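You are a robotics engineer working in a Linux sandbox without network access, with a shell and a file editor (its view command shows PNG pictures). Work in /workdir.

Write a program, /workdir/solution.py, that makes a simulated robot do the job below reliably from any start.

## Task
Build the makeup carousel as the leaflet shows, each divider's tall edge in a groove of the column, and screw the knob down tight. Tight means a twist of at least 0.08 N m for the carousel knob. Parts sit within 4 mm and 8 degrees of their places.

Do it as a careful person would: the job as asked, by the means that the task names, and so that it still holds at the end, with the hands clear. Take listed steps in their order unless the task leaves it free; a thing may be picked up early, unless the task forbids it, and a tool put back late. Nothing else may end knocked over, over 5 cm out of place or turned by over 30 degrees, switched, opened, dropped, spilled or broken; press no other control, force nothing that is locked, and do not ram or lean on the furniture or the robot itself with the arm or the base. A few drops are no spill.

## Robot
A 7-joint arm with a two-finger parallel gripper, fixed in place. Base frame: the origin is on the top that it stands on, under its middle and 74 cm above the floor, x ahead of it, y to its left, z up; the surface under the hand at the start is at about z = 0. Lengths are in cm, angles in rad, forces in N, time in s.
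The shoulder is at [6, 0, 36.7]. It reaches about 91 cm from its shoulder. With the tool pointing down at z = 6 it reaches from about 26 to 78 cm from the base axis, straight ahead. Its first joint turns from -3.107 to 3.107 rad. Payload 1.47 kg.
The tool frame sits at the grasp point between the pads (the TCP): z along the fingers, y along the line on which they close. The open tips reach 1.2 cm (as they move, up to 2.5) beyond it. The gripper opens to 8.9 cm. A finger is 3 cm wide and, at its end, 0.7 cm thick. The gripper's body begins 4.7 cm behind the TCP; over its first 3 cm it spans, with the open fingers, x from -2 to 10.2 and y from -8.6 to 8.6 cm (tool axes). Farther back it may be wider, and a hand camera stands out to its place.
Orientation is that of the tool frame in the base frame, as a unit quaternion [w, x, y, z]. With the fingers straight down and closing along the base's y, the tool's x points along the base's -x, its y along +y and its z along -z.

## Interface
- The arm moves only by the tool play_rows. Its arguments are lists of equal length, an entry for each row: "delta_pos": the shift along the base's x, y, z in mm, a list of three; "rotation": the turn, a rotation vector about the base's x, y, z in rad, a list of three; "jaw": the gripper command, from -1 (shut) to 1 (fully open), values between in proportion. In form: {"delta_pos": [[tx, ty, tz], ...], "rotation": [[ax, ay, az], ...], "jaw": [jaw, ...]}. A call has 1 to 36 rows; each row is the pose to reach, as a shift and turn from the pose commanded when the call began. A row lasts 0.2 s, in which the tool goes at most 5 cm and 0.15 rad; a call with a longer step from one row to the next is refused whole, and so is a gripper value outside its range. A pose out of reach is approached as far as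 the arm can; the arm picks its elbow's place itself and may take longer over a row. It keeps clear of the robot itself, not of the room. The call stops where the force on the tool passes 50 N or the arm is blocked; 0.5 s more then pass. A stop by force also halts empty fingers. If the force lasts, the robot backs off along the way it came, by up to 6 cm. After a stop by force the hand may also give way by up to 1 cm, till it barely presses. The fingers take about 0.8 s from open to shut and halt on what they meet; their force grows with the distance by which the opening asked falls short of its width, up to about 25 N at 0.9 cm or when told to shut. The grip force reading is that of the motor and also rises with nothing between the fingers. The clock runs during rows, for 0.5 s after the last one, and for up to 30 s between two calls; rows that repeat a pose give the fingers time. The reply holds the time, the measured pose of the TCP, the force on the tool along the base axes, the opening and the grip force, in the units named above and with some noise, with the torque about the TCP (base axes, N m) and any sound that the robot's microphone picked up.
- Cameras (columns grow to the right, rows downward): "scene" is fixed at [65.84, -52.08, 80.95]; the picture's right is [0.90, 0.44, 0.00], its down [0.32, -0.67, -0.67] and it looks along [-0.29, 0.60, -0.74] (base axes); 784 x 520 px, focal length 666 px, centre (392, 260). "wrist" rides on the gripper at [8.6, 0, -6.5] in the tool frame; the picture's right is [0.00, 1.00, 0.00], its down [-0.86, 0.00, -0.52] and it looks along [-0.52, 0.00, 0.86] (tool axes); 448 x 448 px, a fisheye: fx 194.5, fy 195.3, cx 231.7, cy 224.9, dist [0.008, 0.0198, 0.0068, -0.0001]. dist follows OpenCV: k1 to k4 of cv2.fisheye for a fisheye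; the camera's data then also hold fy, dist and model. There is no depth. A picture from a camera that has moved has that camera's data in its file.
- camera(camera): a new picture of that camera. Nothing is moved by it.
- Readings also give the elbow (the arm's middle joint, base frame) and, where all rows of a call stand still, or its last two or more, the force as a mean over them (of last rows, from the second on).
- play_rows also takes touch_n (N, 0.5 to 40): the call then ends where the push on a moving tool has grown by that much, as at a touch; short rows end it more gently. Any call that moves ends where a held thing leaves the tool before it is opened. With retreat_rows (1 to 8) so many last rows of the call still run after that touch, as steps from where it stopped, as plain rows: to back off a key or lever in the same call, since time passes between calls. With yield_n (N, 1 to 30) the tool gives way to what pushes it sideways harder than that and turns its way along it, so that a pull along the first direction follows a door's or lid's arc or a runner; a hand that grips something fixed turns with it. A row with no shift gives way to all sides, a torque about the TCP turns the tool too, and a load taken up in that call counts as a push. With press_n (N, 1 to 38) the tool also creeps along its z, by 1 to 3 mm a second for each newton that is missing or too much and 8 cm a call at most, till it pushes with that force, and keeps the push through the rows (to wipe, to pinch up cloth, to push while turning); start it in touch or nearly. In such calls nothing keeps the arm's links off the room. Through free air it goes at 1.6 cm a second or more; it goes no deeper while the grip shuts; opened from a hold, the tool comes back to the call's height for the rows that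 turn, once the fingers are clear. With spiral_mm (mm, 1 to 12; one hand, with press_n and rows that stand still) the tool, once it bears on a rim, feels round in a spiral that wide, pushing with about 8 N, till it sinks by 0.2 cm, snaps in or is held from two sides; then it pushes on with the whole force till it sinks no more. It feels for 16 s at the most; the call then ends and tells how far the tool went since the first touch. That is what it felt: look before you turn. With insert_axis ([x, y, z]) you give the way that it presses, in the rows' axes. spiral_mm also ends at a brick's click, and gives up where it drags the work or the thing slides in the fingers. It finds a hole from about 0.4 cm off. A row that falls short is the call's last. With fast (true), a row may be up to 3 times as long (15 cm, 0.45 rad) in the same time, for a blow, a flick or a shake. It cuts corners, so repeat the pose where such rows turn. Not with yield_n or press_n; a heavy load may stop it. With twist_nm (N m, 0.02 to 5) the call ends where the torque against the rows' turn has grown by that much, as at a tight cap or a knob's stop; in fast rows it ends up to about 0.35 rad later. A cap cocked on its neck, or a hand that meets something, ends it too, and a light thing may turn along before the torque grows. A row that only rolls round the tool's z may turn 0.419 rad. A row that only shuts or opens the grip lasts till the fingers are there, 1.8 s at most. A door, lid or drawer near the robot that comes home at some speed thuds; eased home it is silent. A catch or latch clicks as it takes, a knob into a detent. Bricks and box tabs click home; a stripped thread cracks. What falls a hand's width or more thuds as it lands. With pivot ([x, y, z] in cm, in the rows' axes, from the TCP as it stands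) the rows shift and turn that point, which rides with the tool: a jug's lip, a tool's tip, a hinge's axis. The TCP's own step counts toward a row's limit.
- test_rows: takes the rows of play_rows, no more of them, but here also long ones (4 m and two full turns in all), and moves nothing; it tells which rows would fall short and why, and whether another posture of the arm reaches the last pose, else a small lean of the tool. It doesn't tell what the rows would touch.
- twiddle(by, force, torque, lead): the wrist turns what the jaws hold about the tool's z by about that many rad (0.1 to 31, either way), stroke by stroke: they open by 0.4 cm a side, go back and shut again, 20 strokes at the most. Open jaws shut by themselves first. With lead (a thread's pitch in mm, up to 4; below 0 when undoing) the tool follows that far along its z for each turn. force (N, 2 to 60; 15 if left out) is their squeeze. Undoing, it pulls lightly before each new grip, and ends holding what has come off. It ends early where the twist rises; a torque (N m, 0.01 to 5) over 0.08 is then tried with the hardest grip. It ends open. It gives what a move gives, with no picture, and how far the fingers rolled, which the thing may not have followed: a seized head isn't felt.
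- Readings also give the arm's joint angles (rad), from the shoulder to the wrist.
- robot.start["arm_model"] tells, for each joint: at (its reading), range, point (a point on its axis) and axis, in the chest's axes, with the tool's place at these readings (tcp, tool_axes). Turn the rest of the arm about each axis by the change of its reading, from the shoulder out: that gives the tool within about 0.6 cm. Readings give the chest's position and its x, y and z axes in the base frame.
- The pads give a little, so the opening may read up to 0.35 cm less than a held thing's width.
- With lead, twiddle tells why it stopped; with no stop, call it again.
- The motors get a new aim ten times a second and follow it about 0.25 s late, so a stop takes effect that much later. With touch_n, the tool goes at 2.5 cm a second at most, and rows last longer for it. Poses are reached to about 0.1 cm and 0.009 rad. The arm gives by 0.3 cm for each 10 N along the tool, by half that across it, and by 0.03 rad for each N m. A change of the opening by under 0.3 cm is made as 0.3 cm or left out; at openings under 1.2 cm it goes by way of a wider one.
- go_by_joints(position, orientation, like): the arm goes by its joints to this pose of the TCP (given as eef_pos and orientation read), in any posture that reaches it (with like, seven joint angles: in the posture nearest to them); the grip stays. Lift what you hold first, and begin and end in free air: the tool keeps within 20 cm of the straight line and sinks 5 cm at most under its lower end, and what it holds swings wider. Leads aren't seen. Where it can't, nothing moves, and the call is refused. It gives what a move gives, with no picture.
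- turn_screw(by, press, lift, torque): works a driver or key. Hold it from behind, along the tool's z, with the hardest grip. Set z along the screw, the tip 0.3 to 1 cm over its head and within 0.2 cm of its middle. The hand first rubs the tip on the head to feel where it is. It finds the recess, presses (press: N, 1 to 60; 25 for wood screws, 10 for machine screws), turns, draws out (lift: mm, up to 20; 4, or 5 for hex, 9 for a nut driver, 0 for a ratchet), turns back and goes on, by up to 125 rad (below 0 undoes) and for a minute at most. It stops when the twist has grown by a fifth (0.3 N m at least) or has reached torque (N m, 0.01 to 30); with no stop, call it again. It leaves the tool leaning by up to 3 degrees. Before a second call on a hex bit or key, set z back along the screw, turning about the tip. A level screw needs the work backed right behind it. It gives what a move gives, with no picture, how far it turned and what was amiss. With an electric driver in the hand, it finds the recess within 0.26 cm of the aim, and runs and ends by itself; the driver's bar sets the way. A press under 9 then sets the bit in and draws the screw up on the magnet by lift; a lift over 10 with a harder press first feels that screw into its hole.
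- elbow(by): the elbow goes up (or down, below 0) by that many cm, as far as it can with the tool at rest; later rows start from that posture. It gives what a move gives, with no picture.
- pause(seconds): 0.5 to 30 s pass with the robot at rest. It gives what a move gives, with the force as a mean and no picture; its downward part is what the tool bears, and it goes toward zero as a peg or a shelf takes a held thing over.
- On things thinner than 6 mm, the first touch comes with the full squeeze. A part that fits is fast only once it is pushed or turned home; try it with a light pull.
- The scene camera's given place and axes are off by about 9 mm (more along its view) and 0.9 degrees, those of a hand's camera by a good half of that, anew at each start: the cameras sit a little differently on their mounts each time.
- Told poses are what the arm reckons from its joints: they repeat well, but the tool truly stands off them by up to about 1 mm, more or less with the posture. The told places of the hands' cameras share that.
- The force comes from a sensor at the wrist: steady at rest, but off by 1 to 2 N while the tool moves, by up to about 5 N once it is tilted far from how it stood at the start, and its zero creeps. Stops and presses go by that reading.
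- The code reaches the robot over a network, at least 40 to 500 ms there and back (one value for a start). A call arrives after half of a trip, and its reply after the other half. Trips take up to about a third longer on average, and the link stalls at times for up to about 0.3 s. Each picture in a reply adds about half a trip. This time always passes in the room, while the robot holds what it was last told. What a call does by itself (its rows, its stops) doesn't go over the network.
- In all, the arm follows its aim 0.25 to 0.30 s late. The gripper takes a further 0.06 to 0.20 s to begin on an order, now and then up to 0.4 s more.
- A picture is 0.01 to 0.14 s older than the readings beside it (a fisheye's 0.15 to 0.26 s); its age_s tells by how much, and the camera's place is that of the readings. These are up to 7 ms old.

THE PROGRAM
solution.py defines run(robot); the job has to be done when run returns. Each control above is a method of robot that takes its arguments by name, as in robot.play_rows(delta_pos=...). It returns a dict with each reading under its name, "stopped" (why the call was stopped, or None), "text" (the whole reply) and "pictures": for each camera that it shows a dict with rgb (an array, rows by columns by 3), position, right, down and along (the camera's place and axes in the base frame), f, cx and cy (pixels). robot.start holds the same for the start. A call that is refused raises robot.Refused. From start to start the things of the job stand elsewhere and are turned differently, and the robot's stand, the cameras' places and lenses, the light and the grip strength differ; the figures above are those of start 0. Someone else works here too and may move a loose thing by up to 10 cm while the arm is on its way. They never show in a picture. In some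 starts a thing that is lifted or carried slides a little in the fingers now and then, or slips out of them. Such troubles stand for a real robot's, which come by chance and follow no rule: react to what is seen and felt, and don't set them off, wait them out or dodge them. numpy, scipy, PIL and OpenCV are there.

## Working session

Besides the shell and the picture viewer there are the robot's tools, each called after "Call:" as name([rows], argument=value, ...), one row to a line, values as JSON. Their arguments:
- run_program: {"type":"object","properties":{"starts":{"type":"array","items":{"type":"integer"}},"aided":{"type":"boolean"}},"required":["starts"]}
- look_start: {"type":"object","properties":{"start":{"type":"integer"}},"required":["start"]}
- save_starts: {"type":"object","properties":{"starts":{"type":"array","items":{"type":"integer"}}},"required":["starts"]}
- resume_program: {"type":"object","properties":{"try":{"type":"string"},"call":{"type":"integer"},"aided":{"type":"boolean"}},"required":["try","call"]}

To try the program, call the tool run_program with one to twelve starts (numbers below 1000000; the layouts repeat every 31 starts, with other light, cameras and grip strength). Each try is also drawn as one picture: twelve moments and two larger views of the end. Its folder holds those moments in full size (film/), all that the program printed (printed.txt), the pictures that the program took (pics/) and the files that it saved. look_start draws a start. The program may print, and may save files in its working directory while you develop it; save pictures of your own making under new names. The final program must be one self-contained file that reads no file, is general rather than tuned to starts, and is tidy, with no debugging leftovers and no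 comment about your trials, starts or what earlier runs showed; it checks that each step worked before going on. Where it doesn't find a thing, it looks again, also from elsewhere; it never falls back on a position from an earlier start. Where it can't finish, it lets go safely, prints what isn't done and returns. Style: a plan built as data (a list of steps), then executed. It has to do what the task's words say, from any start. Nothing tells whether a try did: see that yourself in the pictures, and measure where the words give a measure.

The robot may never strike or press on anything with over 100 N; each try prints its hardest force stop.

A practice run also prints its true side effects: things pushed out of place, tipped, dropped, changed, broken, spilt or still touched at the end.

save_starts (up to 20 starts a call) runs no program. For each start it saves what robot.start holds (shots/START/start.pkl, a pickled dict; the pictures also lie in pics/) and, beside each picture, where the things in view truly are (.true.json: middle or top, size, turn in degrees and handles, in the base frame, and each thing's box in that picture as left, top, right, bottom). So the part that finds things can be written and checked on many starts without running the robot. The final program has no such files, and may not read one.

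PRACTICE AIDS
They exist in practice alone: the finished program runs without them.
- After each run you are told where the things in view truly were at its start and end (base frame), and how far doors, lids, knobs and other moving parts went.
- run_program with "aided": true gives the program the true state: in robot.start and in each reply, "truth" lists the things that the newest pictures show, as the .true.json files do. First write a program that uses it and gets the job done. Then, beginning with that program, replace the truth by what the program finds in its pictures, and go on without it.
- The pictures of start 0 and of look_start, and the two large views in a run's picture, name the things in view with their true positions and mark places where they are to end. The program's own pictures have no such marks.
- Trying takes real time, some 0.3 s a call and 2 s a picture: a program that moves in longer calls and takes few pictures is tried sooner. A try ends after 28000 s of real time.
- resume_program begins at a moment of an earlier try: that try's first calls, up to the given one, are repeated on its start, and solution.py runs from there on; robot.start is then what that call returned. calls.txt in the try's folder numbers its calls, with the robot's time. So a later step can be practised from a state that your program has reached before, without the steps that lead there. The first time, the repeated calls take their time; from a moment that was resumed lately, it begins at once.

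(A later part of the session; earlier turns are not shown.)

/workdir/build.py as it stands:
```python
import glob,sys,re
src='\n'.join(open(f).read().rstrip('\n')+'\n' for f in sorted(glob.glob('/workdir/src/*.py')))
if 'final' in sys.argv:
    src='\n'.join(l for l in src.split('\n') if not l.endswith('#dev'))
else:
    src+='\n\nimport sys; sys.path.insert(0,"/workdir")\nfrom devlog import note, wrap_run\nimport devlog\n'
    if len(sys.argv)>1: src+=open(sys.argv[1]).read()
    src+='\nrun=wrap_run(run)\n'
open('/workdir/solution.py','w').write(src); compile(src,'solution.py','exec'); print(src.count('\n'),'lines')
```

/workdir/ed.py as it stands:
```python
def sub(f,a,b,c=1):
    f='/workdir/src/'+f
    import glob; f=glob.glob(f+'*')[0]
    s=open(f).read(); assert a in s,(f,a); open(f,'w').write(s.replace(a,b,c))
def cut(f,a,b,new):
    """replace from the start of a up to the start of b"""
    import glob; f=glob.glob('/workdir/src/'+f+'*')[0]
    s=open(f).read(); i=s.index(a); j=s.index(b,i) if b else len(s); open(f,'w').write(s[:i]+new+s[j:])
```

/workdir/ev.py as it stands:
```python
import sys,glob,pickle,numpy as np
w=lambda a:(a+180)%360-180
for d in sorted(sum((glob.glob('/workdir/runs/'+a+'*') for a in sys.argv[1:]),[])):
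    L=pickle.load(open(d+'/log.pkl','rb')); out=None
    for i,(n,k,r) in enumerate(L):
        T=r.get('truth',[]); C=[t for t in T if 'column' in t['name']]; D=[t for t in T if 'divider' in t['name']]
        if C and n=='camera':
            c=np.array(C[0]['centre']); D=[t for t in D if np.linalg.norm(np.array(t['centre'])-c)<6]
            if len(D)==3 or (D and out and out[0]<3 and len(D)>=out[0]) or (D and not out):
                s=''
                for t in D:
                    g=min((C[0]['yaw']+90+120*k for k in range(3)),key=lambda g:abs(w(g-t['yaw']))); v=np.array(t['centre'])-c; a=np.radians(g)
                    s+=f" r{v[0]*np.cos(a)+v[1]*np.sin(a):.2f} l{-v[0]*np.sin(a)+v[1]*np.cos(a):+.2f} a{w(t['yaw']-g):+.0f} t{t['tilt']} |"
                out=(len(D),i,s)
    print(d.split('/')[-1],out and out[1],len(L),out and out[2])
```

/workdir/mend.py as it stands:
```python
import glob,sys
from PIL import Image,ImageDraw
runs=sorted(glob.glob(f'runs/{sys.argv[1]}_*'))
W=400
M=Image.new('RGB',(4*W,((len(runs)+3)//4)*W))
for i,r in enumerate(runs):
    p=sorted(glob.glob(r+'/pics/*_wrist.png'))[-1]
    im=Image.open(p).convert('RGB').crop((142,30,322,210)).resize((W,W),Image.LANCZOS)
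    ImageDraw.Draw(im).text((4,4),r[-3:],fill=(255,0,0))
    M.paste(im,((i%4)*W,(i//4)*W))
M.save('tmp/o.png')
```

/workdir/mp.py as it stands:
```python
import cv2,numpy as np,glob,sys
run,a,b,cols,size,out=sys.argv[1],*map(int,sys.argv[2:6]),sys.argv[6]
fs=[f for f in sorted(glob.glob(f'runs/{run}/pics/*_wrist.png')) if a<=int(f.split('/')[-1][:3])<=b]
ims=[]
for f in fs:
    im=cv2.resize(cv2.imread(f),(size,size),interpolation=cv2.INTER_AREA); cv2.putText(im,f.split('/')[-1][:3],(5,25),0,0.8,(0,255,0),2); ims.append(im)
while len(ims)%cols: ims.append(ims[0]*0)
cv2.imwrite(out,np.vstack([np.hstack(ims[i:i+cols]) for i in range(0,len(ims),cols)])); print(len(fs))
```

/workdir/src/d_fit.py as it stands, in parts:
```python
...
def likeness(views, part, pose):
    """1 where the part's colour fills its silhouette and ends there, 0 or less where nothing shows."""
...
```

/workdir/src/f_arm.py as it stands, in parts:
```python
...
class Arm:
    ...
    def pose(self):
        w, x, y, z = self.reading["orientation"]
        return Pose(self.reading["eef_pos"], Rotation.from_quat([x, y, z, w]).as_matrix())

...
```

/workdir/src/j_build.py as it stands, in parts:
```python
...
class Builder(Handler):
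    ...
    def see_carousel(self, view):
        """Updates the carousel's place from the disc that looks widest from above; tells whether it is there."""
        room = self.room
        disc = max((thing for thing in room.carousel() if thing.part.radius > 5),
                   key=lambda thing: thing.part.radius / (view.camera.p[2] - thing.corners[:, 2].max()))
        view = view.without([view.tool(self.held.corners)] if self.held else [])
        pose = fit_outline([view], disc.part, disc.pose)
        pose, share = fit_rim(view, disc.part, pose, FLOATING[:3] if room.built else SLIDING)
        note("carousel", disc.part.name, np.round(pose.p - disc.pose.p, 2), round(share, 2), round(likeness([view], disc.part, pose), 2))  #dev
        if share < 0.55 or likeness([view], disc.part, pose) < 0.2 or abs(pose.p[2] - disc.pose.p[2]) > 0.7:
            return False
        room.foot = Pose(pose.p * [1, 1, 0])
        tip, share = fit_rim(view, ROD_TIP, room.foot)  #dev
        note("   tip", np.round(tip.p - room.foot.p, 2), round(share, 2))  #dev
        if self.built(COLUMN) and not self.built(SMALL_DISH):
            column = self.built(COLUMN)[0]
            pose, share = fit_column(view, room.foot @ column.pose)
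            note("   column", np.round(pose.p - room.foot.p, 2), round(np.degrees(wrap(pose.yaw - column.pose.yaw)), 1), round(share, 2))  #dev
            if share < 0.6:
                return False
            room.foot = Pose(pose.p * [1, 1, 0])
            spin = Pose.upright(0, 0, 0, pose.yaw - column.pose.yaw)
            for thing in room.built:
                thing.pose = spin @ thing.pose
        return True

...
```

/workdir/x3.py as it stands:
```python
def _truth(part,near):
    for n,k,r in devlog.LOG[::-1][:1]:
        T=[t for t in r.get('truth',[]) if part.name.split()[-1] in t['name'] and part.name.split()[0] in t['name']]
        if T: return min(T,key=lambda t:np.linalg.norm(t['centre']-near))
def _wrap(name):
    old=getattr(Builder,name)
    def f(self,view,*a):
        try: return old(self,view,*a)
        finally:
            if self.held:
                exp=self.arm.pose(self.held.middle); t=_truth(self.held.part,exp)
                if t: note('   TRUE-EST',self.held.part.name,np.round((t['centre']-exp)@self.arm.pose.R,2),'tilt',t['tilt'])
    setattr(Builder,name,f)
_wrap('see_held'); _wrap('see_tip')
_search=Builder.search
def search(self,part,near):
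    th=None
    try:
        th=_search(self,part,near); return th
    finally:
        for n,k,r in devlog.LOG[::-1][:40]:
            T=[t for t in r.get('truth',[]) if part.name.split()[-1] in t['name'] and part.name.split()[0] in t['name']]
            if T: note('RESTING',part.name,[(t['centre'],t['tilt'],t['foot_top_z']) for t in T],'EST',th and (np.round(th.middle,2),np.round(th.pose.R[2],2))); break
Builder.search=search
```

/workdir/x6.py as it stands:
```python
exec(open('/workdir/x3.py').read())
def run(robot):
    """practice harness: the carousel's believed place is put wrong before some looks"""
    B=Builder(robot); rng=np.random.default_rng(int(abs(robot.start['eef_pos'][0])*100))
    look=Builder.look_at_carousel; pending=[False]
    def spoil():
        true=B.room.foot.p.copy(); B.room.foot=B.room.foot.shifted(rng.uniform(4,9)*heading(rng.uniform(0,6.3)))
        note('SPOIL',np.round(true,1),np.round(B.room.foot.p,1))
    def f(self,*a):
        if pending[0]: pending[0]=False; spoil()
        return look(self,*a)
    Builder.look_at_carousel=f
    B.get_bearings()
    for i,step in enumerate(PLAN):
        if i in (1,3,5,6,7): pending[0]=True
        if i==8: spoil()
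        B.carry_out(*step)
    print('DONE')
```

```bash
cd /workdir && python - <<'E'
from ed import *
sub('j_','''        if share < 0.55 or likeness([view], disc.part, pose) < 0.2 or abs(pose.p[2] - disc.pose.p[2]) > 0.7:
''','''        if share < 0.55 or share + likeness([view], disc.part, pose) < 1.3 or abs(pose.p[2] - disc.pose.p[2]) > 0.7:
''')
E
python build.py x6.py; grep -n "expect\|oldfit" runs/051_start517/notes.txt | head; for s in 463 439 442; do echo == $s; grep -B6 -A12 "no longer" runs/049_start$s/notes.txt | cut -c1-190; done
```

```text
1994 lines
82:[200 t393 p37]    oldfit [ 0.18 -0.   -0.03] 0.84 expected [ 51.81 -17.44   2.2 ] -175.9
113:[255 t502 p47]    oldfit [ 0.23  0.   -0.02] 0.84 expected [ 53.1  -16.61   2.2 ] 64.8
144:[310 t589 p53]    oldfit [ 0.23 -0.   -0.19] 0.81 expected [ 52.97 -18.16   2.2 ] -59.3
== 463
[42 t88 p12] examine large dish [ 0.03  0.13 -0.  ] 0.84
[42 t88 p12]    exact [30.81  0.43 -0.1 ] [-0.07 -0.02 -0.1 ] 1.0
[46 t98 p13] hover [-0.15 -0.44  0.  ] 0.28
[57 t126 p16] matches [(np.float32(0.93), [34.7, -3.8, 1.4], (1.0)), (np.float32(0.91), [34.6, -3.8, 1.6], (-1.0)), (np.float32(0.91), [34.6, -3.8, 1.6], (-1.0))]
[66 t146 p19] matches [(np.float32(0.95), [34.6, -3.8, 1.4], (1.0)), (np.float32(0.93), [34.5, -3.6, 1.4], (-1.0)), (np.float32(0.92), [34.5, -3.6, 1.5], (1.0))]
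[66 t146 p19] RESTING large dish [([34.6, -3.6, 1.4], 0, [0.0, 2.8])] EST (array([34.59, -3.77,  1.4 ]), array([0., 0., 1.]))
[66 t146 p19] TROUBLE the large dish was no longer where it had been
[68 t150 p19] STEP put the large dish over the rod
[68 t150 p19] grasp large dish 2.9 (0, 9.35, 1.7) 0.0 True False twist -0.18
[70 t158 p19] straighten 1.2
[74 t163 p20] examine large dish [0.12 0.11 0.  ] 0.9
[74 t163 p20]    exact [34.62 -3.62 -0.09] [-0.09  0.04 -0.09] 1.0
[78 t173 p21] hover [0.11 0.13 0.  ] 0.68
[80 t178 p21] gripped 0.48 [-0.07 -0.04 -0.02]
[81 t180 p21] draw out 0.0 0.0
[84 t186 p22] carousel foot [ 0.01 -0.02  0.  ] 0.96 0.98
[84 t186 p22]    tip [-0.01 -0.03  0.  ] 1.0
[84 t186 p22] held large dish [0.06 9.35 3.23] [-0.03  0.    0.15]
[84 t186 p22]    TRUE-EST large dish [-0.08  0.03 -0.05] tilt 1
== 439
[240 t446 p42] examine knob [0.06 0.09 0.  ] 0.88
[240 t446 p42]    exact [ 46.48 -18.12   0.  ] [-0.01  0.01  0.  ] 1.0
[244 t454 p43] hover [0. 0. 0.] 0.0
[254 t477 p46] matches [(np.float32(0.83), [50.2, -26.4, 1.6], (1.0)), (np.float32(0.82), [50.1, -26.4, 2.4], (-0.99)), (np.float32(0.82), [50.1, -26.4, 2.4], (-0.99))]
[263 t496 p49] matches [(np.float32(0.88), [50.2, -26.4, 1.6], (1.0)), (np.float32(0.85), [50.2, -26.4, 1.7], (1.0)), (np.float32(0.85), [50.2, -26.4, 1.7], (1.0))]
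[263 t496 p49] RESTING knob [([50.2, -26.3, 1.7], 0, [0.0, 3.3])] EST (array([ 50.15, -26.35,   1.65]), array([0., 0., 1.]))
[263 t496 p49] TROUBLE the knob was no longer where it had been
[265 t499 p49] STEP set the knob on the rod
[265 t499 p49] grasp knob 0.51 (0, 0, 2.3) 0.0 True False twist -2.83
[269 t506 p50] examine knob [ 0.   -0.05 -0.  ] 0.9
[269 t506 p50]    exact [ 50.18 -26.4    0.  ] [0.03 0.   0.  ] 0.94
[273 t514 p51] hover [ 0.01  0.05 -0.  ] 0.92
[275 t518 p51] gripped 2.95 [ 0.04 -0.01 -0.04]
[276 t520 p51] draw out 0.0 0.0
[280 t531 p52] carousel small dish [-0.01 -0.02 -0.04] 0.99 0.87
[280 t531 p52]    tip [0.03 0.02 0.  ] 0.94
[280 t531 p52]    pictured [0.03 0.03 0.02] 0.95 [ 0.  0. -0.]
[280 t531 p52] held knob [0.04 0.   3.61] [0. 0. 0.]
[280 t531 p52]    TRUE-EST knob [ 0.01 -0.03  0.  ] tilt 0
== 442
[244 t477 p42] examine knob [-0.05  0.09 -0.  ] 0.8
[244 t477 p42]    exact [66.63  4.89  0.  ] [ 0.   -0.01  0.  ] 1.0
[248 t485 p43] hover [0. 0. 0.] 0.0
[259 t512 p46] matches [(np.float32(0.84), [60.3, 12.6, 1.6], (1.0)), (np.float32(0.82), [60.3, 12.6, 1.7], (1.0)), (np.float32(0.82), [60.3, 12.6, 1.7], (1.0))]
[268 t532 p49] matches [(np.float32(0.83), [60.3, 12.6, 1.7], (1.0)), (np.float32(0.8), [60.3, 12.6, 1.8], (1.0)), (np.float32(0.8), [60.3, 12.6, 1.8], (1.0))]
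[268 t532 p49] RESTING knob [([60.3, 12.6, 1.7], 0, [0.0, 3.3])] EST (array([60.3 , 12.62,  1.65]), array([0., 0., 1.]))
[268 t532 p49] TROUBLE the knob was no longer where it had been
[270 t535 p49] STEP set the knob on the rod
[270 t535 p49] grasp knob 1.8 (0, 0, 2.3) 0.0 True False twist -0.13
[274 t545 p50] examine knob [0.03 0.01 0.  ] 0.83
[274 t545 p50]    exact [60.3  12.61  0.  ] [-0.02 -0.02  0.  ] 1.0
[278 t553 p51] hover [-0.14 -0.01 -0.  ] 0.85
[280 t558 p51] gripped 2.96 [-0.04  0.   -0.02]
[281 t560 p51] draw out 0.0 0.0
[284 t566 p52] carousel small dish [-0.   -0.03  0.06] 1.0 0.95
[284 t566 p52]    tip [0.03 0.05 0.  ] 1.0
[284 t566 p52]    pictured [ 0.02 -0.01 -0.08] 0.88 [0. 0. 0.]
[284 t566 p52] held knob [0.03 0.   3.63] [0. 0. 0.]
[284 t566 p52]    TRUE-EST knob [-0.05  0.01  0.03] tilt 0
```

Call:
run_program(starts=[517,503,511,524,501,531,533,535], aided=true)

```text
start 517: the program ran to its end; ended at 912 s after 402 calls; force stops 0; side effects: none; picture: runs/052_start517/film.png
truly, at the start (base frame, cm): carousel foot middle [52.6, -17.3, 7.1], turned 74.0 degrees; large carousel dish middle [28.3, -10.7, 1.4], turned 156.0 degrees; grooved column middle [43.0, 11.5, 5.0], turned -143.0 degrees; carousel divider middle [72.5, -7.9, 5.4], turned -111.0 degrees; carousel divider middle [77.2, -9.7, 5.4], turned -111.0 degrees; carousel divider middle [81.8, -11.5, 5.4], turned -111.0 degrees; small carousel dish middle [77.2, 6.2, 1.2], turned -62.0 degrees; carousel knob middle [57.9, 7.3, 1.7], turned -45.0 degrees
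truly, at the end (base frame, cm): large carousel dish middle [48.3, -24.8, 3.2], turned 141.0 degrees; carousel divider middle [46.4, -29.6, 7.0], turned -110.0 degrees; carousel divider middle [53.1, -23.8, 7.0], turned 12.0 degrees; small carousel dish middle [48.3, -24.9, 13.4], turned -101.0 degrees; carousel knob middle [48.2, -24.8, 14.7], turned -83.0 degrees
take the hand clear: the knob is not to be seen on the carousel
take the hand clear: the knob is not to be seen on the carousel
DONE

start 503: the program ran to its end; ended at 1092 s after 436 calls; force stops 0; side effects: none; picture: runs/052_start503/film.png
truly, at the start (base frame, cm): carousel foot middle [31.3, -19.5, 7.1], turned -158.0 degrees; large carousel dish middle [38.5, 10.4, 1.4], turned 129.0 degrees; grooved column middle [33.9, 29.3, 5.0], turned -139.0 degrees; carousel divider middle [48.1, -5.3, 5.4], turned -149.0 degrees; carousel divider middle [50.7, -9.6, 5.4], turned -149.0 degrees; carousel divider middle [53.3, -13.9, 5.4], turned -149.0 degrees; small carousel dish middle [75.6, -8.8, 1.2], turned 150.0 degrees; carousel knob middle [57.2, -27.6, 1.7], turned -72.0 degrees; slotted block middle [50.7, -9.6, 1.1], turned -59.0 degrees
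truly, at the end (base frame, cm): large carousel dish middle [31.3, -19.6, 3.2], turned 106.0 degrees; carousel divider middle [29.3, -24.2, 7.0], turned -112.0 degrees; carousel divider middle [36.2, -18.8, 7.0], turned 8.0 degrees; small carousel dish middle [31.2, -19.5, 13.4], turned -153.0 degrees; carousel knob middle [31.3, -19.6, 14.7], turned -76.0 degrees; slotted block middle [50.6, -9.5, 1.1], turned -59.0 degrees
put the small dish over the rod: the small dish was no longer where it had been
take the hand clear: the knob is not to be seen on the carousel
take the hand clear: the knob is not to be seen on the carousel
DONE

start 511: the program ran to its end; ended at 991 s after 434 calls; force stops 0; side effects: none; picture: runs/052_start511/film.png
truly, at the start (base frame, cm): carousel foot middle [50.5, 4.3, 7.1], turned 161.0 degrees; large carousel dish middle [26.4, 14.9, 1.4], turned 121.0 degrees; grooved column middle [46.8, 21.7, 5.0], turned -57.0 degrees; carousel divider middle [54.8, -19.9, 5.4], turned -124.0 degrees; carousel divider middle [59.0, -22.7, 5.4], turned -124.0 degrees; carousel divider middle [63.2, -25.4, 5.4], turned -124.0 degrees; small carousel dish middle [69.9, -6.5, 1.2], turned -133.0 degrees; carousel knob middle [35.7, -21.8, 1.7], turned 173.0 degrees; slotted block middle [59.0, -22.7, 1.1], turned -34.0 degrees; leaflet middle [63.0, 29.0, 13.3], turned -44.0 degrees
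truly, at the end (base frame, cm): large carousel dish middle [50.6, 4.3, 3.2], turned 130.0 degrees; grooved column middle [50.5, 4.3, 7.2], turned -25.0 degrees; carousel divider middle [45.5, 3.7, 7.0], turned -172.0 degrees; carousel divider middle [53.4, 0.2, 7.0], turned -54.0 degrees; small carousel dish middle [50.5, 4.3, 13.4], turned -126.0 degrees; carousel knob middle [50.5, 4.3, 14.7], turned -134.0 degrees; leaflet middle [63.0, 29.0, 13.3], turned -44.0 degrees; slotted block middle [59.1, -22.7, 1.1], turned -33.0 degrees
put the large dish over the rod: the large dish was no longer where it had been
take the hand clear: the knob is not to be seen on the carousel
take the hand clear: the knob is not to be seen on the carousel
DONE

start 524: the program ran to its end; ended at 893 s after 403 calls; force stops 0; side effects: none; picture: runs/052_start524/film.png
truly, at the start (base frame, cm): carousel foot middle [27.6, 53.2, 7.1], turned 70.0 degrees; large carousel dish middle [21.6, 75.9, 1.4], turned 90.0 degrees; grooved column middle [42.2, 61.0, 5.0], turned 12.0 degrees; carousel divider middle [22.6, 36.6, 5.4], turned -166.0 degrees; carousel divider middle [23.8, 31.8, 5.4], turned -166.0 degrees; carousel divider middle [25.0, 26.9, 5.4], turned -166.0 degrees; small carousel dish middle [40.8, 20.9, 1.2], turned -167.0 degrees; carousel knob middle [12.6, 61.7, 1.7], turned -33.0 degrees; slotted block middle [23.8, 31.8, 1.1], turned -76.0 degrees
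truly, at the end (base frame, cm): large carousel dish middle [27.6, 53.2, 3.2], turned 102.0 degrees; carousel divider middle [25.8, 57.8, 7.0], turned 113.0 degrees; carousel divider middle [24.5, 49.2, 7.0], turned -130.0 degrees; small carousel dish middle [27.6, 53.2, 13.4], turned -131.0 degrees; carousel knob middle [27.6, 53.2, 14.7], turned -84.0 degrees; slotted block middle [23.8, 31.8, 1.1], turned -76.0 degrees; leaflet middle [61.5, 53.2, 13.3], turned -90.0 degrees
take the hand clear: the knob is not to be seen on the carousel
take the hand clear: the knob is not to be seen on the carousel
DONE

start 501: the program ran to its end; ended at 904 s after 383 calls; force stops 0; side effects: none; picture: runs/052_start501/film.png
truly, at the start (base frame, cm): carousel foot middle [33.7, -32.6, 7.1], turned -128.0 degrees; large carousel dish middle [27.9, -6.0, 1.4], turned 126.0 degrees; grooved column middle [50.4, -3.6, 5.0], turned 68.0 degrees; carousel divider middle [16.5, -39.8, 5.4], turned 164.0 degrees; carousel divider middle [15.2, -44.6, 5.4], turned 164.0 degrees; carousel divider middle [13.8, -49.4, 5.4], turned 164.0 degrees; small carousel dish middle [42.6, -57.1, 1.2], turned 10.0 degrees; carousel knob middle [46.5, -18.0, 1.7], turned 84.0 degrees; leaflet middle [64.1, -35.0, 13.3], turned -89.0 degrees
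truly, at the end (base frame, cm): large carousel dish middle [33.7, -32.6, 3.2], turned 99.0 degrees; carousel divider middle [31.7, -28.0, 7.0], turned 112.0 degrees; carousel divider middle [30.7, -36.8, 7.0], turned -127.0 degrees; carousel divider middle [38.7, -33.2, 7.0], turned -6.0 degrees; small carousel dish middle [33.7, -32.6, 13.4], turned 24.0 degrees; carousel knob middle [33.7, -32.6, 14.7], turned 102.0 degrees; slotted block middle [15.2, -44.6, 1.1], turned -106.0 degrees; leaflet middle [64.1, -35.0, 13.3], turned -89.0 degrees
take the hand clear: the knob is not to be seen on the carousel
take the hand clear: the knob is not to be seen on the carousel
DONE

start 531: the program ran to its end; ended at 964 s after 404 calls; force stops 0; side effects: none; picture: runs/052_start531/film.png
truly, at the start (base frame, cm): carousel foot middle [51.8, -2.5, 7.1], turned 53.0 degrees; large carousel dish middle [29.1, 12.3, 1.4], turned 144.0 degrees; grooved column middle [45.9, 25.8, 5.0], turned 80.0 degrees; carousel divider middle [54.5, -22.6, 5.4], turned -132.0 degrees; carousel divider middle [58.3, -25.9, 5.4], turned -132.0 degrees; carousel divider middle [62.0, -29.2, 5.4], turned -132.0 degrees; small carousel dish middle [65.6, -13.7, 1.2], turned 140.0 degrees; carousel knob middle [36.4, -4.7, 1.7], turned -96.0 degrees; leaflet middle [69.8, 12.5, 13.3], turned -43.0 degrees; slotted block middle [58.3, -25.9, 1.1], turned -42.0 degrees
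truly, at the end (base frame, cm): large carousel dish middle [51.8, -2.5, 3.2], turned 99.0 degrees; carousel divider middle [47.0, -0.8, 7.0], turned 159.0 degrees; carousel divider middle [52.5, -7.5, 7.0], turned -81.0 degrees; carousel divider middle [55.5, 0.8, 7.0], turned 41.0 degrees; small carousel dish middle [51.7, -2.5, 13.4], turned 119.0 degrees; carousel knob middle [51.8, -2.5, 14.7], turned 52.0 degrees; leaflet middle [69.8, 12.5, 13.3], turned -43.0 degrees; slotted block middle [58.2, -25.9, 1.1], turned -42.0 degrees
take the hand clear: the knob is not to be seen on the carousel
take the hand clear: the knob is not to be seen on the carousel
DONE

start 533: the program ran to its end; ended at 919 s after 384 calls; force stops 0; side effects: none; picture: runs/052_start533/film.png
truly, at the start (base frame, cm): carousel foot middle [43.2, 0.7, 7.1], turned -151.0 degrees; large carousel dish middle [22.3, 8.8, 1.4], turned 135.0 degrees; grooved column middle [39.3, 25.5, 5.0], turned -127.0 degrees; carousel divider middle [47.1, -20.1, 5.4], turned -133.0 degrees; carousel divider middle [50.7, -23.5, 5.4], turned -133.0 degrees; carousel divider middle [54.3, -26.9, 5.4], turned -133.0 degrees; small carousel dish middle [31.0, -20.3, 1.2], turned 135.0 degrees; carousel knob middle [20.7, -9.0, 1.7], turned 59.0 degrees; slotted block middle [50.7, -23.5, 1.1], turned -43.0 degrees
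truly, at the end (base frame, cm): large carousel dish middle [43.3, 0.7, 3.2], turned 46.0 degrees; carousel divider middle [38.4, 2.1, 7.0], turned 163.0 degrees; carousel divider middle [44.4, -4.2, 7.0], turned -76.0 degrees; carousel divider middle [46.7, 4.2, 7.0], turned 46.0 degrees; small carousel dish middle [43.2, 0.6, 13.4], turned 172.0 degrees; carousel knob middle [43.2, 0.7, 14.7], turned 75.0 degrees; slotted block middle [50.7, -23.5, 1.1], turned -43.0 degrees; leaflet middle [69.0, 10.6, 13.3], turned -46.0 degrees
take the hand clear: the knob is not to be seen on the carousel
take the hand clear: the knob is not to be seen on the carousel
DONE

start 535: the program ran to its end; ended at 952 s after 395 calls; force stops 0; side effects: none; picture: runs/052_start535/film.png
truly, at the start (base frame, cm): carousel foot middle [47.3, 3.3, 7.1], turned 83.0 degrees; large carousel dish middle [24.4, 15.4, 1.4], turned -176.0 degrees; grooved column middle [29.4, 33.8, 5.0], turned -142.0 degrees; carousel divider middle [69.0, 15.7, 5.4], turned -86.0 degrees; carousel divider middle [74.0, 16.0, 5.4], turned -86.0 degrees; carousel divider middle [79.0, 16.3, 5.4], turned -86.0 degrees; small carousel dish middle [45.6, 30.3, 1.2], turned 30.0 degrees; carousel knob middle [66.6, 4.9, 1.7], turned 69.0 degrees
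truly, at the end (base frame, cm): large carousel dish middle [47.2, 3.6, 3.2], turned 149.0 degrees; carousel divider middle [48.7, -1.2, 7.0], turned -71.0 degrees; carousel divider middle [50.3, 7.4, 7.0], turned 49.0 degrees; small carousel dish middle [47.1, 3.6, 13.4], turned -2.0 degrees; carousel knob middle [47.1, 3.6, 14.7], turned 81.0 degrees
screw the knob down tight: the knob is not tight
take the hand clear: the knob is not to be seen on the carousel
take the hand clear: the knob is not to be seen on the carousel
DONE
```

```bash
cd /workdir; L=$(grep -n "STEP set the knob" runs/052_start535/notes.txt | head -1 | cut -d: -f1); tail -n +$L runs/052_start535/notes.txt | cut -c1-190 | head -70; echo; python ev.py 052; grep -h "\] carousel \(foot\|large dish\|small dish\) \[[-0-9 ]" runs/052_*/notes.txt | awk '{s=$(NF-1)+$NF; print s}' | sort -n | awk '{a[NR]=$1} END{for(i=1;i<=NR;i++) if(a[i]>1.05&&a[i]<1.55) printf "%s ",a[i]; print ""}'
```

```text
[275 t540 p53] STEP set the knob on the rod
[275 t540 p53] grasp knob 2.86 (0, 0, 2.3) 0.0 True False twist -0.11
[279 t545 p54] examine knob [-0.09  0.   -0.  ] 0.85
[279 t545 p54]    exact [66.55  4.89  0.  ] [-0.01 -0.03  0.  ] 1.0
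[283 t552 p55] hover [-0.06  0.   -0.  ] 0.92
[285 t557 p55] gripped 2.96 [-0.01  0.   -0.02]
[286 t559 p55] draw out 0.0 0.0
[286 t559 p55] SPOIL [47.3  3.3  0. ] [55.7  0.8  0. ]
[289 t565 p56] carousel small dish [-0.92  0.01  0.12] 0.62 0.12
[298 t588 p59] carousel small dish [array([47.2,  3.2, 12.2])]
[301 t597 p60] carousel small dish [0.07 0.11 0.14] 0.98 0.95
[301 t597 p60]    tip [0.   0.04 0.  ] 1.0
[301 t597 p60]    pictured [ 0.09  0.01 -0.16] 1.0 [ 0. -0. -0.]
[301 t597 p60] held knob [ 0.01 -0.    3.63] [0. 0. 0.]
[301 t597 p60]    TRUE-EST knob [ 0.02  0.02 -0.02] tilt 0
[304 t600 p61]    pictured [ 0.01  0.02 -0.09] 1.0 [ 0. -0. -0.]
[304 t600 p61] held knob [ 0.01 -0.    3.63] [0. 0. 0.]
[304 t600 p61]    TRUE-EST knob [ 0.01  0.02 -0.04] tilt 0
[309 t607 p61] entry [0. 0. 0.] 13.81
[311 t610 p61] caught [True, True]
[313 t614 p61] seat 13.81 [-0.4  0.9  5.5]
[320 t621 p62] confirm knob [ 0.    0.   -0.02] 0.0 0.87
[320 t621 p62] STEP screw the knob down tight
[320 t621 p62] SPOIL [47.3  3.3  0. ] [45.9 -2.6  0. ]
[323 t624 p63] carousel small dish [-0.63 -0.23  0.01] 0.68 0.21
[332 t646 p66] carousel small dish [array([47.3,  3.3, 12.2])]
[335 t655 p67] carousel small dish [-0.03  0.01  0.12] 1.0 0.87
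[335 t655 p67]    tip [-0.01 -0.29  0.  ] 0.72
[339 t724 p67]    << twiddle fingers rolled: 19.199 | strokes: 7
[340 t786 p67]    << twiddle fingers rolled: 15.708 | strokes: 6
[341 t810 p67]    << twiddle fingers rolled: 2.321 | strokes: 3 | stopped: the twist at the wrist rose to the torque asked for
[347 t817 p68] confirm knob [0.   0.   0.32] 0.0 0.71
[347 t817 p68] TROUBLE the knob is not tight
[349 t818 p68] STEP screw the knob down tight
[352 t826 p69] carousel small dish [-0.23  0.35  0.15] 1.0 0.88
[352 t826 p69]    tip [0. 0. 0.] 0.0
[356 t853 p69]    << twiddle fingers rolled: -3.997 | strokes: 3
[357 t888 p69]    << twiddle fingers rolled: 3.787 | strokes: 5 | stopped: the twist at the wrist rose to the torque asked for
[361 t894 p69] straighten 21.1
[365 t898 p70] confirm knob [ 0.    0.   -0.04] 0.0 0.86
[365 t898 p70] SPOIL [47.1  3.6  0. ] [41.5  0.1  0. ]
[365 t898 p70] STEP take the hand clear
[366 t905 p70] straighten 0.0
[370 t910 p71] back 0.0
[370 t910 p71] TROUBLE the knob is not to be seen on the carousel
[372 t912 p71] STEP take the hand clear
[375 t914 p72] back 0.0
[375 t914 p72] TROUBLE the knob is not to be seen on the carousel
[380 t918 p73] carousel small dish [-0.57 -0.34  0.19] 0.47 0.2
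[389 t940 p76] carousel small dish [array([47. ,  3.6, 12.2])]
[392 t948 p77] carousel small dish [-0.01 -0.07  0.13] 1.0 0.87
[392 t948 p77]    tip [-0.03 -0.36  0.  ] 0.88
[392 t948 p77] STEP take the hand clear
[395 t952 p78] back 0.79465044

052_start501 383 384  r5.02 l-0.04 a-2 t0 | r5.16 l+0.04 a-1 t0 | r5.04 l-0.07 a+0 t0 |
052_start503 428 437  r4.92 l-0.12 a-3 t0 | r5.07 l-0.09 a-1 t0 | r5.05 l-0.09 a-1 t0 |
052_start511 434 435  r5.03 l+0.16 a+3 t0 | r5.01 l+0.13 a+2 t0 | r5.02 l+0.02 a+1 t0 |
052_start517 402 403  r5.04 l-0.06 a-1 t0 | r5.13 l-0.05 a+0 t0 | r5.00 l+0.13 a+2 t0 |
052_start524 403 404  r5.07 l+0.09 a+2 t0 | r4.95 l+0.08 a+1 t0 | r5.04 l-0.03 a-1 t0 |
052_start531 404 405  r5.00 l-0.08 a-2 t0 | r5.06 l-0.17 a-2 t0 | r5.03 l-0.00 a+0 t0 |
052_start533 384 385  r5.00 l-0.11 a-2 t0 | r5.04 l-0.11 a-1 t0 | r4.95 l+0.00 a+1 t0 |
052_start535 395 396  r4.96 l+0.15 a+1 t0 | r5.09 l+0.04 a+0 t0 | r5.03 l+0.00 a+0 t0 |
1.12 1.21 1.5 1.52 
```

```bash
cd /workdir && python build.py final && cp solution.py final_v5.py && diff final_v4.py final_v5.py; grep -n "note(\|devlog\|truth\|#dev" solution.py; ls runs | sed 's/.*start//' | sort -n | uniq | awk '$1>=600' | tr '\n' ' '
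```

```text
1930 lines
1588c1588
<         if share < 0.55 or likeness([view], disc.part, pose) < 0.2 or abs(pose.p[2] - disc.pose.p[2]) > 0.7:
---
>         if share < 0.55 or share + likeness([view], disc.part, pose) < 1.3 or abs(pose.p[2] - disc.pose.p[2]) > 0.7:
1603c1603
<         """Looks for the carousel anew, by its widest disc."""
---
>         """Looks for the carousel anew, by its topmost disc; a match near its last place comes first."""
1605c1605
<         disc = room.carousel()[min(len(room.built), 1)]
---
>         disc = [thing for thing in room.carousel() if thing.part.radius > 5][-1]
1609,1610c1609,1611
<             for pose in self.spot(views, disc.part, 30, disc.pose.p[2]):
<                 room.foot = Pose(pose.p * [1, 1, 0])
---
>             poses = self.spot(views, disc.part, 30, disc.pose.p[2])
>             if poses:
>                 room.foot = Pose(min(poses, key=lambda pose: flat(pose.p - room.foot.p) > 20).p * [1, 1, 0])
1805,1806c1806,1808
<         view = self.look_at_carousel(pointing_down(bearing(self.room.foot.p)), 32)
<         if likeness([view], part, self.room.foot.at_height(KNOB_TIGHT)) < 0.2:
---
>         place = self.room.foot.at_height(KNOB_TIGHT)
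>         view = self.look_from(self.sight_pose(place.p * [1, 1, 0], pointing_down(bearing(place.p)), 32))
>         if likeness([view], part, place) < 0.2:
```

Call:
run_program(starts=[620,623,626,628,629,632,635,638,641,642,645,649], aided=false)

```text
start 620: the program ran to its end; ended at 743 s after 313 calls; force stops 0; side effects: none; picture: runs/053_start620/film.png
truly, at the start (base frame, cm): carousel foot middle [45.3, 10.9, 7.1], turned -115.0 degrees; large carousel dish middle [17.2, 23.2, 1.4], turned 115.0 degrees; grooved column middle [39.9, 26.1, 5.0], turned 6.0 degrees; carousel divider middle [43.2, -11.0, 5.4], turned -126.0 degrees; carousel divider middle [47.3, -13.9, 5.4], turned -126.0 degrees; carousel divider middle [51.4, -16.8, 5.4], turned -126.0 degrees; small carousel dish middle [64.1, -7.4, 1.2], turned 73.0 degrees; carousel knob middle [26.9, 4.0, 1.7], turned -142.0 degrees; slotted block middle [47.3, -13.9, 1.1], turned -36.0 degrees
truly, at the end (base frame, cm): large carousel dish middle [45.3, 10.9, 3.2], turned 76.0 degrees; grooved column middle [45.2, 10.9, 7.2], turned -14.0 degrees; carousel divider middle [40.4, 9.3, 7.0], turned -161.0 degrees; carousel divider middle [48.9, 7.4, 7.0], turned -44.0 degrees; small carousel dish middle [45.2, 10.9, 13.4], turned 94.0 degrees; carousel knob middle [45.3, 10.9, 14.7], turned -90.0 degrees; slotted block middle [47.3, -13.9, 1.1], turned -35.0 degrees; leaflet middle [66.3, 27.0, 13.3], turned -46.0 degrees
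The carousel is built and its knob is tight.

start 623: the program ran to its end; ended at 1001 s after 408 calls; force stops 0; side effects: none; picture: runs/053_start623/film.png
truly, at the start (base frame, cm): carousel foot middle [50.7, -14.4, 7.1], turned -134.0 degrees; large carousel dish middle [23.0, -9.3, 1.4], turned 128.0 degrees; grooved column middle [37.6, -25.1, 5.0], turned -86.0 degrees; carousel divider middle [37.7, -36.6, 5.4], turned -138.0 degrees; carousel divider middle [41.0, -40.4, 5.4], turned -138.0 degrees; carousel divider middle [44.4, -44.1, 5.4], turned -138.0 degrees; small carousel dish middle [71.9, -28.5, 1.2], turned -163.0 degrees; carousel knob middle [54.9, -1.8, 1.7], turned 12.0 degrees; slotted block middle [41.0, -40.4, 1.1], turned -48.0 degrees
truly, at the end (base frame, cm): large carousel dish middle [50.7, -14.4, 3.2], turned 107.0 degrees; carousel divider middle [46.6, -11.4, 7.0], turned 143.0 degrees; carousel divider middle [50.0, -19.4, 7.0], turned -98.0 degrees; carousel divider middle [55.3, -12.5, 7.0], turned 23.0 degrees; small carousel dish middle [50.7, -14.5, 13.4], turned -146.0 degrees; carousel knob middle [50.7, -14.4, 14.7], turned -163.0 degrees; leaflet middle [65.7, 6.3, 13.3], turned -45.0 degrees; slotted block middle [41.0, -40.4, 1.1], turned -48.0 degrees
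put the large dish over the rod: the large dish was no longer where it had been
put the column over the rod: it slipped out of the fingers
The carousel is built and its knob is tight.

start 626: the program ran to its end; ended at 717 s after 303 calls; force stops 0; side effects: none; picture: runs/053_start626/film.png
truly, at the start (base frame, cm): carousel foot middle [43.2, 0.7, 7.1], turned -151.0 degrees; large carousel dish middle [22.3, 8.8, 1.4], turned 135.0 degrees; grooved column middle [39.3, 25.5, 5.0], turned -127.0 degrees; carousel divider middle [47.1, -20.1, 5.4], turned -133.0 degrees; carousel divider middle [50.7, -23.5, 5.4], turned -133.0 degrees; carousel divider middle [54.3, -26.9, 5.4], turned -133.0 degrees; small carousel dish middle [31.0, -20.3, 1.2], turned 135.0 degrees; carousel knob middle [20.7, -9.0, 1.7], turned 59.0 degrees; leaflet middle [69.0, 10.6, 13.3], turned -46.0 degrees; slotted block middle [50.7, -23.5, 1.1], turned -43.0 degrees
truly, at the end (base frame, cm): large carousel dish middle [43.3, 0.7, 3.2], turned 50.0 degrees; grooved column middle [43.2, 0.6, 7.2], turned -167.0 degrees; carousel divider middle [38.4, 2.1, 7.0], turned 163.0 degrees; carousel divider middle [44.2, -4.3, 7.0], turned -78.0 degrees; carousel divider middle [46.8, 4.0, 7.0], turned 43.0 degrees; small carousel dish middle [43.2, 0.6, 13.4], turned 170.0 degrees; carousel knob middle [43.2, 0.7, 14.7], turned 76.0 degrees; slotted block middle [50.7, -23.5, 1.1], turned -43.0 degrees; leaflet middle [69.0, 10.6, 13.3], turned -46.0 degrees
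The carousel is built and its knob is tight.

start 628: the program ran to its end; ended at 658 s after 290 calls; force stops 0; side effects: none; picture: runs/053_start628/film.png
truly, at the start (base frame, cm): carousel foot middle [47.3, 3.3, 7.1], turned 83.0 degrees; large carousel dish middle [24.4, 15.4, 1.4], turned -176.0 degrees; grooved column middle [29.4, 33.8, 5.0], turned -142.0 degrees; carousel divider middle [69.0, 15.7, 5.4], turned -86.0 degrees; carousel divider middle [74.0, 16.0, 5.4], turned -86.0 degrees; carousel divider middle [79.0, 16.3, 5.4], turned -86.0 degrees; small carousel dish middle [45.6, 30.3, 1.2], turned 30.0 degrees; carousel knob middle [66.6, 4.9, 1.7], turned 69.0 degrees; leaflet middle [47.1, 51.5, 13.3], turned 0.0 degrees
truly, at the end (base frame, cm): large carousel dish middle [47.4, 3.3, 3.2], turned 156.0 degrees; carousel divider middle [42.4, 4.3, 7.0], turned 167.0 degrees; carousel divider middle [48.9, -1.5, 7.0], turned -71.0 degrees; carousel divider middle [50.6, 7.0, 7.0], turned 50.0 degrees; small carousel dish middle [47.3, 3.2, 13.4], turned 3.0 degrees; carousel knob middle [47.4, 3.3, 14.7], turned 69.0 degrees
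The carousel is built and its knob is tight.

start 629: the program ran to its end; ended at 712 s after 303 calls; force stops 0; side effects: none; picture: runs/053_start629/film.png
truly, at the start (base frame, cm): carousel foot middle [43.1, -14.1, 7.1], turned -44.0 degrees; large carousel dish middle [29.1, 3.5, 1.4], turned 140.0 degrees; grooved column middle [50.2, 2.3, 5.0], turned -26.0 degrees; carousel divider middle [53.0, -23.6, 5.4], turned -123.0 degrees; carousel divider middle [57.2, -26.2, 5.4], turned -123.0 degrees; carousel divider middle [61.4, -28.9, 5.4], turned -123.0 degrees; small carousel dish middle [69.3, -17.6, 1.2], turned -139.0 degrees; carousel knob middle [23.1, -12.6, 1.7], turned -15.0 degrees
truly, at the end (base frame, cm): large carousel dish middle [43.1, -14.2, 3.2], turned -170.0 degrees; carousel divider middle [38.4, -12.3, 7.0], turned 160.0 degrees; carousel divider middle [43.7, -19.1, 7.0], turned -83.0 degrees; small carousel dish middle [43.1, -14.2, 13.4], turned -179.0 degrees; carousel knob middle [43.1, -14.2, 14.7], turned -92.0 degrees; slotted block middle [57.2, -26.2, 1.1], turned -33.0 degrees
The carousel is built and its knob is tight.

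start 632: the program ran to its end; ended at 766 s after 313 calls; force stops 0; side effects: none; picture: runs/053_start632/film.png
truly, at the start (base frame, cm): carousel foot middle [40.3, 2.4, 7.1], turned 140.0 degrees; large carousel dish middle [24.6, 24.4, 1.4], turned 164.0 degrees; grooved column middle [49.8, 10.6, 5.0], turned 7.0 degrees; carousel divider middle [42.5, -15.6, 5.4], turned -106.0 degrees; carousel divider middle [47.4, -17.0, 5.4], turned -106.0 degrees; carousel divider middle [52.2, -18.3, 5.4], turned -106.0 degrees; small carousel dish middle [58.4, -6.5, 1.2], turned -146.0 degrees; carousel knob middle [43.7, 18.6, 1.7], turned -107.0 degrees; slotted block middle [47.4, -17.0, 1.1], turned -16.0 degrees
truly, at the end (base frame, cm): large carousel dish middle [40.3, 2.4, 3.2], turned 50.0 degrees; grooved column middle [40.3, 2.4, 7.2], turned -10.0 degrees; carousel divider middle [35.6, 0.6, 7.0], turned -159.0 degrees; carousel divider middle [41.1, 7.4, 7.0], turned 82.0 degrees; carousel divider middle [44.1, -0.8, 7.0], turned -40.0 degrees; small carousel dish middle [40.3, 2.4, 13.4], turned -137.0 degrees; carousel knob middle [40.3, 2.4, 14.7], turned 154.0 degrees; slotted block middle [47.4, -17.0, 1.1], turned -15.0 degrees; leaflet middle [55.9, 28.5, 13.3], turned -44.0 degrees
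The carousel is built and its knob is tight.

start 635: the program ran to its end; ended at 680 s after 300 calls; force stops 0; side effects: none; picture: runs/053_start635/film.png
truly, at the start (base frame, cm): carousel foot middle [50.5, 4.3, 7.1], turned 161.0 degrees; large carousel dish middle [26.4, 14.9, 1.4], turned 121.0 degrees; grooved column middle [46.8, 21.7, 5.0], turned -57.0 degrees; carousel divider middle [54.8, -19.9, 5.4], turned -124.0 degrees; carousel divider middle [59.0, -22.7, 5.4], turned -124.0 degrees; carousel divider middle [63.2, -25.4, 5.4], turned -124.0 degrees; small carousel dish middle [69.9, -6.5, 1.2], turned -133.0 degrees; carousel knob middle [35.7, -21.8, 1.7], turned 173.0 degrees; leaflet middle [63.0, 29.0, 13.3], turned -44.0 degrees
truly, at the end (base frame, cm): large carousel dish middle [50.6, 4.3, 3.2], turned 107.0 degrees; carousel divider middle [45.5, 3.7, 7.0], turned -175.0 degrees; carousel divider middle [53.4, 0.2, 7.0], turned -54.0 degrees; small carousel dish middle [50.4, 4.3, 13.4], turned -125.0 degrees; carousel knob middle [50.5, 4.3, 14.7], turned -151.0 degrees; leaflet middle [63.0, 29.0, 13.3], turned -44.0 degrees; slotted block middle [59.0, -22.7, 1.1], turned -34.0 degrees
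The carousel is built and its knob is tight.

start 638: the program ran to its end; ended at 887 s after 414 calls; force stops 0; side effects: none; picture: runs/053_start638/film.png
truly, at the start (base frame, cm): carousel foot middle [54.5, 1.3, 7.1], turned 42.0 degrees; large carousel dish middle [28.8, 5.9, 1.4], turned 145.0 degrees; grooved column middle [41.6, 29.5, 5.0], turned -101.0 degrees; carousel divider middle [47.3, -12.0, 5.4], turned -137.0 degrees; carousel divider middle [50.7, -15.7, 5.4], turned -137.0 degrees; carousel divider middle [54.1, -19.3, 5.4], turned -137.0 degrees; small carousel dish middle [73.1, -15.2, 1.2], turned -92.0 degrees; carousel knob middle [37.1, -12.9, 1.7], turned 27.0 degrees
truly, at the end (base frame, cm): large carousel dish middle [54.4, 1.3, 3.2], turned -158.0 degrees; carousel divider middle [49.8, -0.6, 7.0], turned -158.0 degrees; carousel divider middle [58.4, -1.8, 7.0], turned -39.0 degrees; small carousel dish middle [54.5, 1.3, 13.4], turned -90.0 degrees; carousel knob middle [54.5, 1.3, 14.7], turned 48.0 degrees; slotted block middle [50.5, -15.6, 1.1], turned -48.0 degrees; leaflet middle [74.7, 18.4, 13.3], turned -46.0 degrees
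put the first divider in a groove: the divider did not go down to its seat
put the first divider in a groove: the divider does not sit in its place
The carousel is built and its knob is tight.

start 641: the program ran to its end; ended at 728 s after 285 calls; force stops 0; side effects: none; picture: runs/053_start641/film.png
truly, at the start (base frame, cm): carousel foot middle [52.6, -17.3, 7.1], turned 74.0 degrees; large carousel dish middle [28.3, -10.7, 1.4], turned 156.0 degrees; grooved column middle [43.0, 11.5, 5.0], turned -143.0 degrees; carousel divider middle [72.5, -7.9, 5.4], turned -111.0 degrees; carousel divider middle [77.2, -9.7, 5.4], turned -111.0 degrees; carousel divider middle [81.8, -11.5, 5.4], turned -111.0 degrees; small carousel dish middle [77.2, 6.2, 1.2], turned -62.0 degrees; carousel knob middle [57.9, 7.3, 1.7], turned -45.0 degrees
truly, at the end (base frame, cm): large carousel dish middle [52.5, -17.3, 3.2], turned 155.0 degrees; carousel divider middle [48.4, -14.5, 7.0], turned 145.0 degrees; carousel divider middle [52.1, -22.3, 7.0], turned -95.0 degrees; carousel divider middle [57.0, -15.1, 7.0], turned 26.0 degrees; small carousel dish middle [52.6, -17.4, 13.4], turned -82.0 degrees; carousel knob middle [52.6, -17.3, 14.7], turned -72.0 degrees; slotted block middle [73.5, -8.3, 1.1], turned -20.0 degrees
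The carousel is built and its knob is tight.

start 642: the program ran to its end; ended at 674 s after 293 calls; force stops 0; side effects: none; picture: runs/053_start642/film.png
truly, at the start (base frame, cm): carousel foot middle [56.0, -4.6, 7.1], turned -23.0 degrees; large carousel dish middle [37.0, 10.6, 1.4], turned 132.0 degrees; grooved column middle [50.7, 17.4, 5.0], turned -87.0 degrees; carousel divider middle [66.4, -21.4, 5.4], turned -171.0 degrees; carousel divider middle [67.2, -26.4, 5.4], turned -171.0 degrees; carousel divider middle [67.9, -31.3, 5.4], turned -171.0 degrees; small carousel dish middle [82.1, -18.0, 1.2], turned -59.0 degrees; carousel knob middle [48.5, -24.8, 1.7], turned -105.0 degrees; leaflet middle [69.6, 20.4, 13.3], turned -49.0 degrees
truly, at the end (base frame, cm): large carousel dish middle [56.1, -4.5, 3.2], turned 99.0 degrees; carousel divider middle [51.5, -2.2, 7.0], turned 153.0 degrees; carousel divider middle [56.3, -9.5, 7.0], turned -87.0 degrees; carousel divider middle [60.2, -1.6, 7.0], turned 34.0 degrees; small carousel dish middle [56.1, -4.5, 13.4], turned -64.0 degrees; carousel knob middle [56.1, -4.4, 14.7], turned -92.0 degrees; leaflet middle [69.6, 20.4, 13.3], turned -49.0 degrees; slotted block middle [67.1, -26.4, 1.1], turned -81.0 degrees
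The carousel is built and its knob is tight.

start 645: the program ran to its end; ended at 732 s after 293 calls; force stops 0; side effects: none; picture: runs/053_start645/film.png
truly, at the start (base frame, cm): carousel foot middle [35.5, 34.1, 7.1], turned 39.0 degrees; large carousel dish middle [29.0, 7.5, 1.4], turned -168.0 degrees; grooved column middle [29.2, 51.5, 5.0], turned -140.0 degrees; carousel divider middle [54.2, 38.6, 5.4], turned -22.0 degrees; carousel divider middle [56.1, 43.2, 5.4], turned -22.0 degrees; carousel divider middle [57.9, 47.9, 5.4], turned -22.0 degrees; small carousel dish middle [44.9, 52.8, 1.2], turned 129.0 degrees; carousel knob middle [43.7, 21.7, 1.7], turned 77.0 degrees; leaflet middle [11.4, 55.1, 13.3], turned 45.0 degrees
truly, at the end (base frame, cm): large carousel dish middle [35.6, 34.1, 3.2], turned -172.0 degrees; carousel divider middle [31.2, 31.4, 7.0], turned -150.0 degrees; carousel divider middle [40.0, 31.7, 7.0], turned -28.0 degrees; carousel divider middle [35.3, 39.1, 7.0], turned 94.0 degrees; small carousel dish middle [35.5, 34.1, 13.4], turned 125.0 degrees; carousel knob middle [35.5, 34.1, 14.7], turned -167.0 degrees; leaflet middle [11.4, 55.1, 13.3], turned 45.0 degrees; slotted block middle [56.1, 43.3, 1.1], turned 69.0 degrees
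The carousel is built and its knob is tight.

start 649: the program ran to its end; ended at 769 s after 297 calls; force stops 0; side effects: none; picture: runs/053_start649/film.png
truly, at the start (base frame, cm): carousel foot middle [42.4, 25.3, 7.1], turned 132.0 degrees; large carousel dish middle [30.8, 0.5, 1.4], turned -163.0 degrees; grooved column middle [28.0, 32.0, 5.0], turned -32.0 degrees; carousel divider middle [62.2, 29.9, 5.4], turned -48.0 degrees; carousel divider middle [65.9, 33.2, 5.4], turned -48.0 degrees; carousel divider middle [69.6, 36.6, 5.4], turned -48.0 degrees; small carousel dish middle [54.8, 46.8, 1.2], turned 4.0 degrees; carousel knob middle [20.8, 26.4, 1.7], turned -115.0 degrees; leaflet middle [20.9, 47.7, 13.3], turned 49.0 degrees
truly, at the end (base frame, cm): large carousel dish middle [42.3, 25.4, 3.2], turned -163.0 degrees; carousel divider middle [37.5, 23.9, 7.0], turned -164.0 degrees; carousel divider middle [45.9, 21.7, 7.0], turned -46.0 degrees; carousel divider middle [43.6, 30.1, 7.0], turned 75.0 degrees; small carousel dish middle [42.4, 25.3, 13.4], turned -3.0 degrees; carousel knob middle [42.4, 25.3, 14.7], turned -17.0 degrees; leaflet middle [20.9, 47.7, 13.3], turned 49.0 degrees; slotted block middle [65.4, 32.7, 1.1], turned 42.0 degrees
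The carousel is built and its knob is tight.
```

```bash
cd /workdir; python mend.py 053; cp tmp/o.png tmp/end053.png; ls runs/053_start638/pics | grep wrist.png | cut -c1-3 | tr '\n' ' '; echo; python mp.py 053_start638 115 275 7 270 tmp/o2.png; python mp.py 053_start623 38 200 8 230 tmp/o3.png; cmp solution.py final_v5.py && cmp solution.py runs/053_start620/solution.py && echo same
```

```text
000 007 011 015 019 022 026 030 034 038 042 046 054 060 068 071 093 098 102 110 113 136 141 145 152 157 190 195 202 229 233 236 240 243 246 250 255 259 264 270 274 295 300 305 312 317 334 338 342 349 353 375 379 384 390 393 409 413 417 424 427 444 447 462 465 
20
28
same
```

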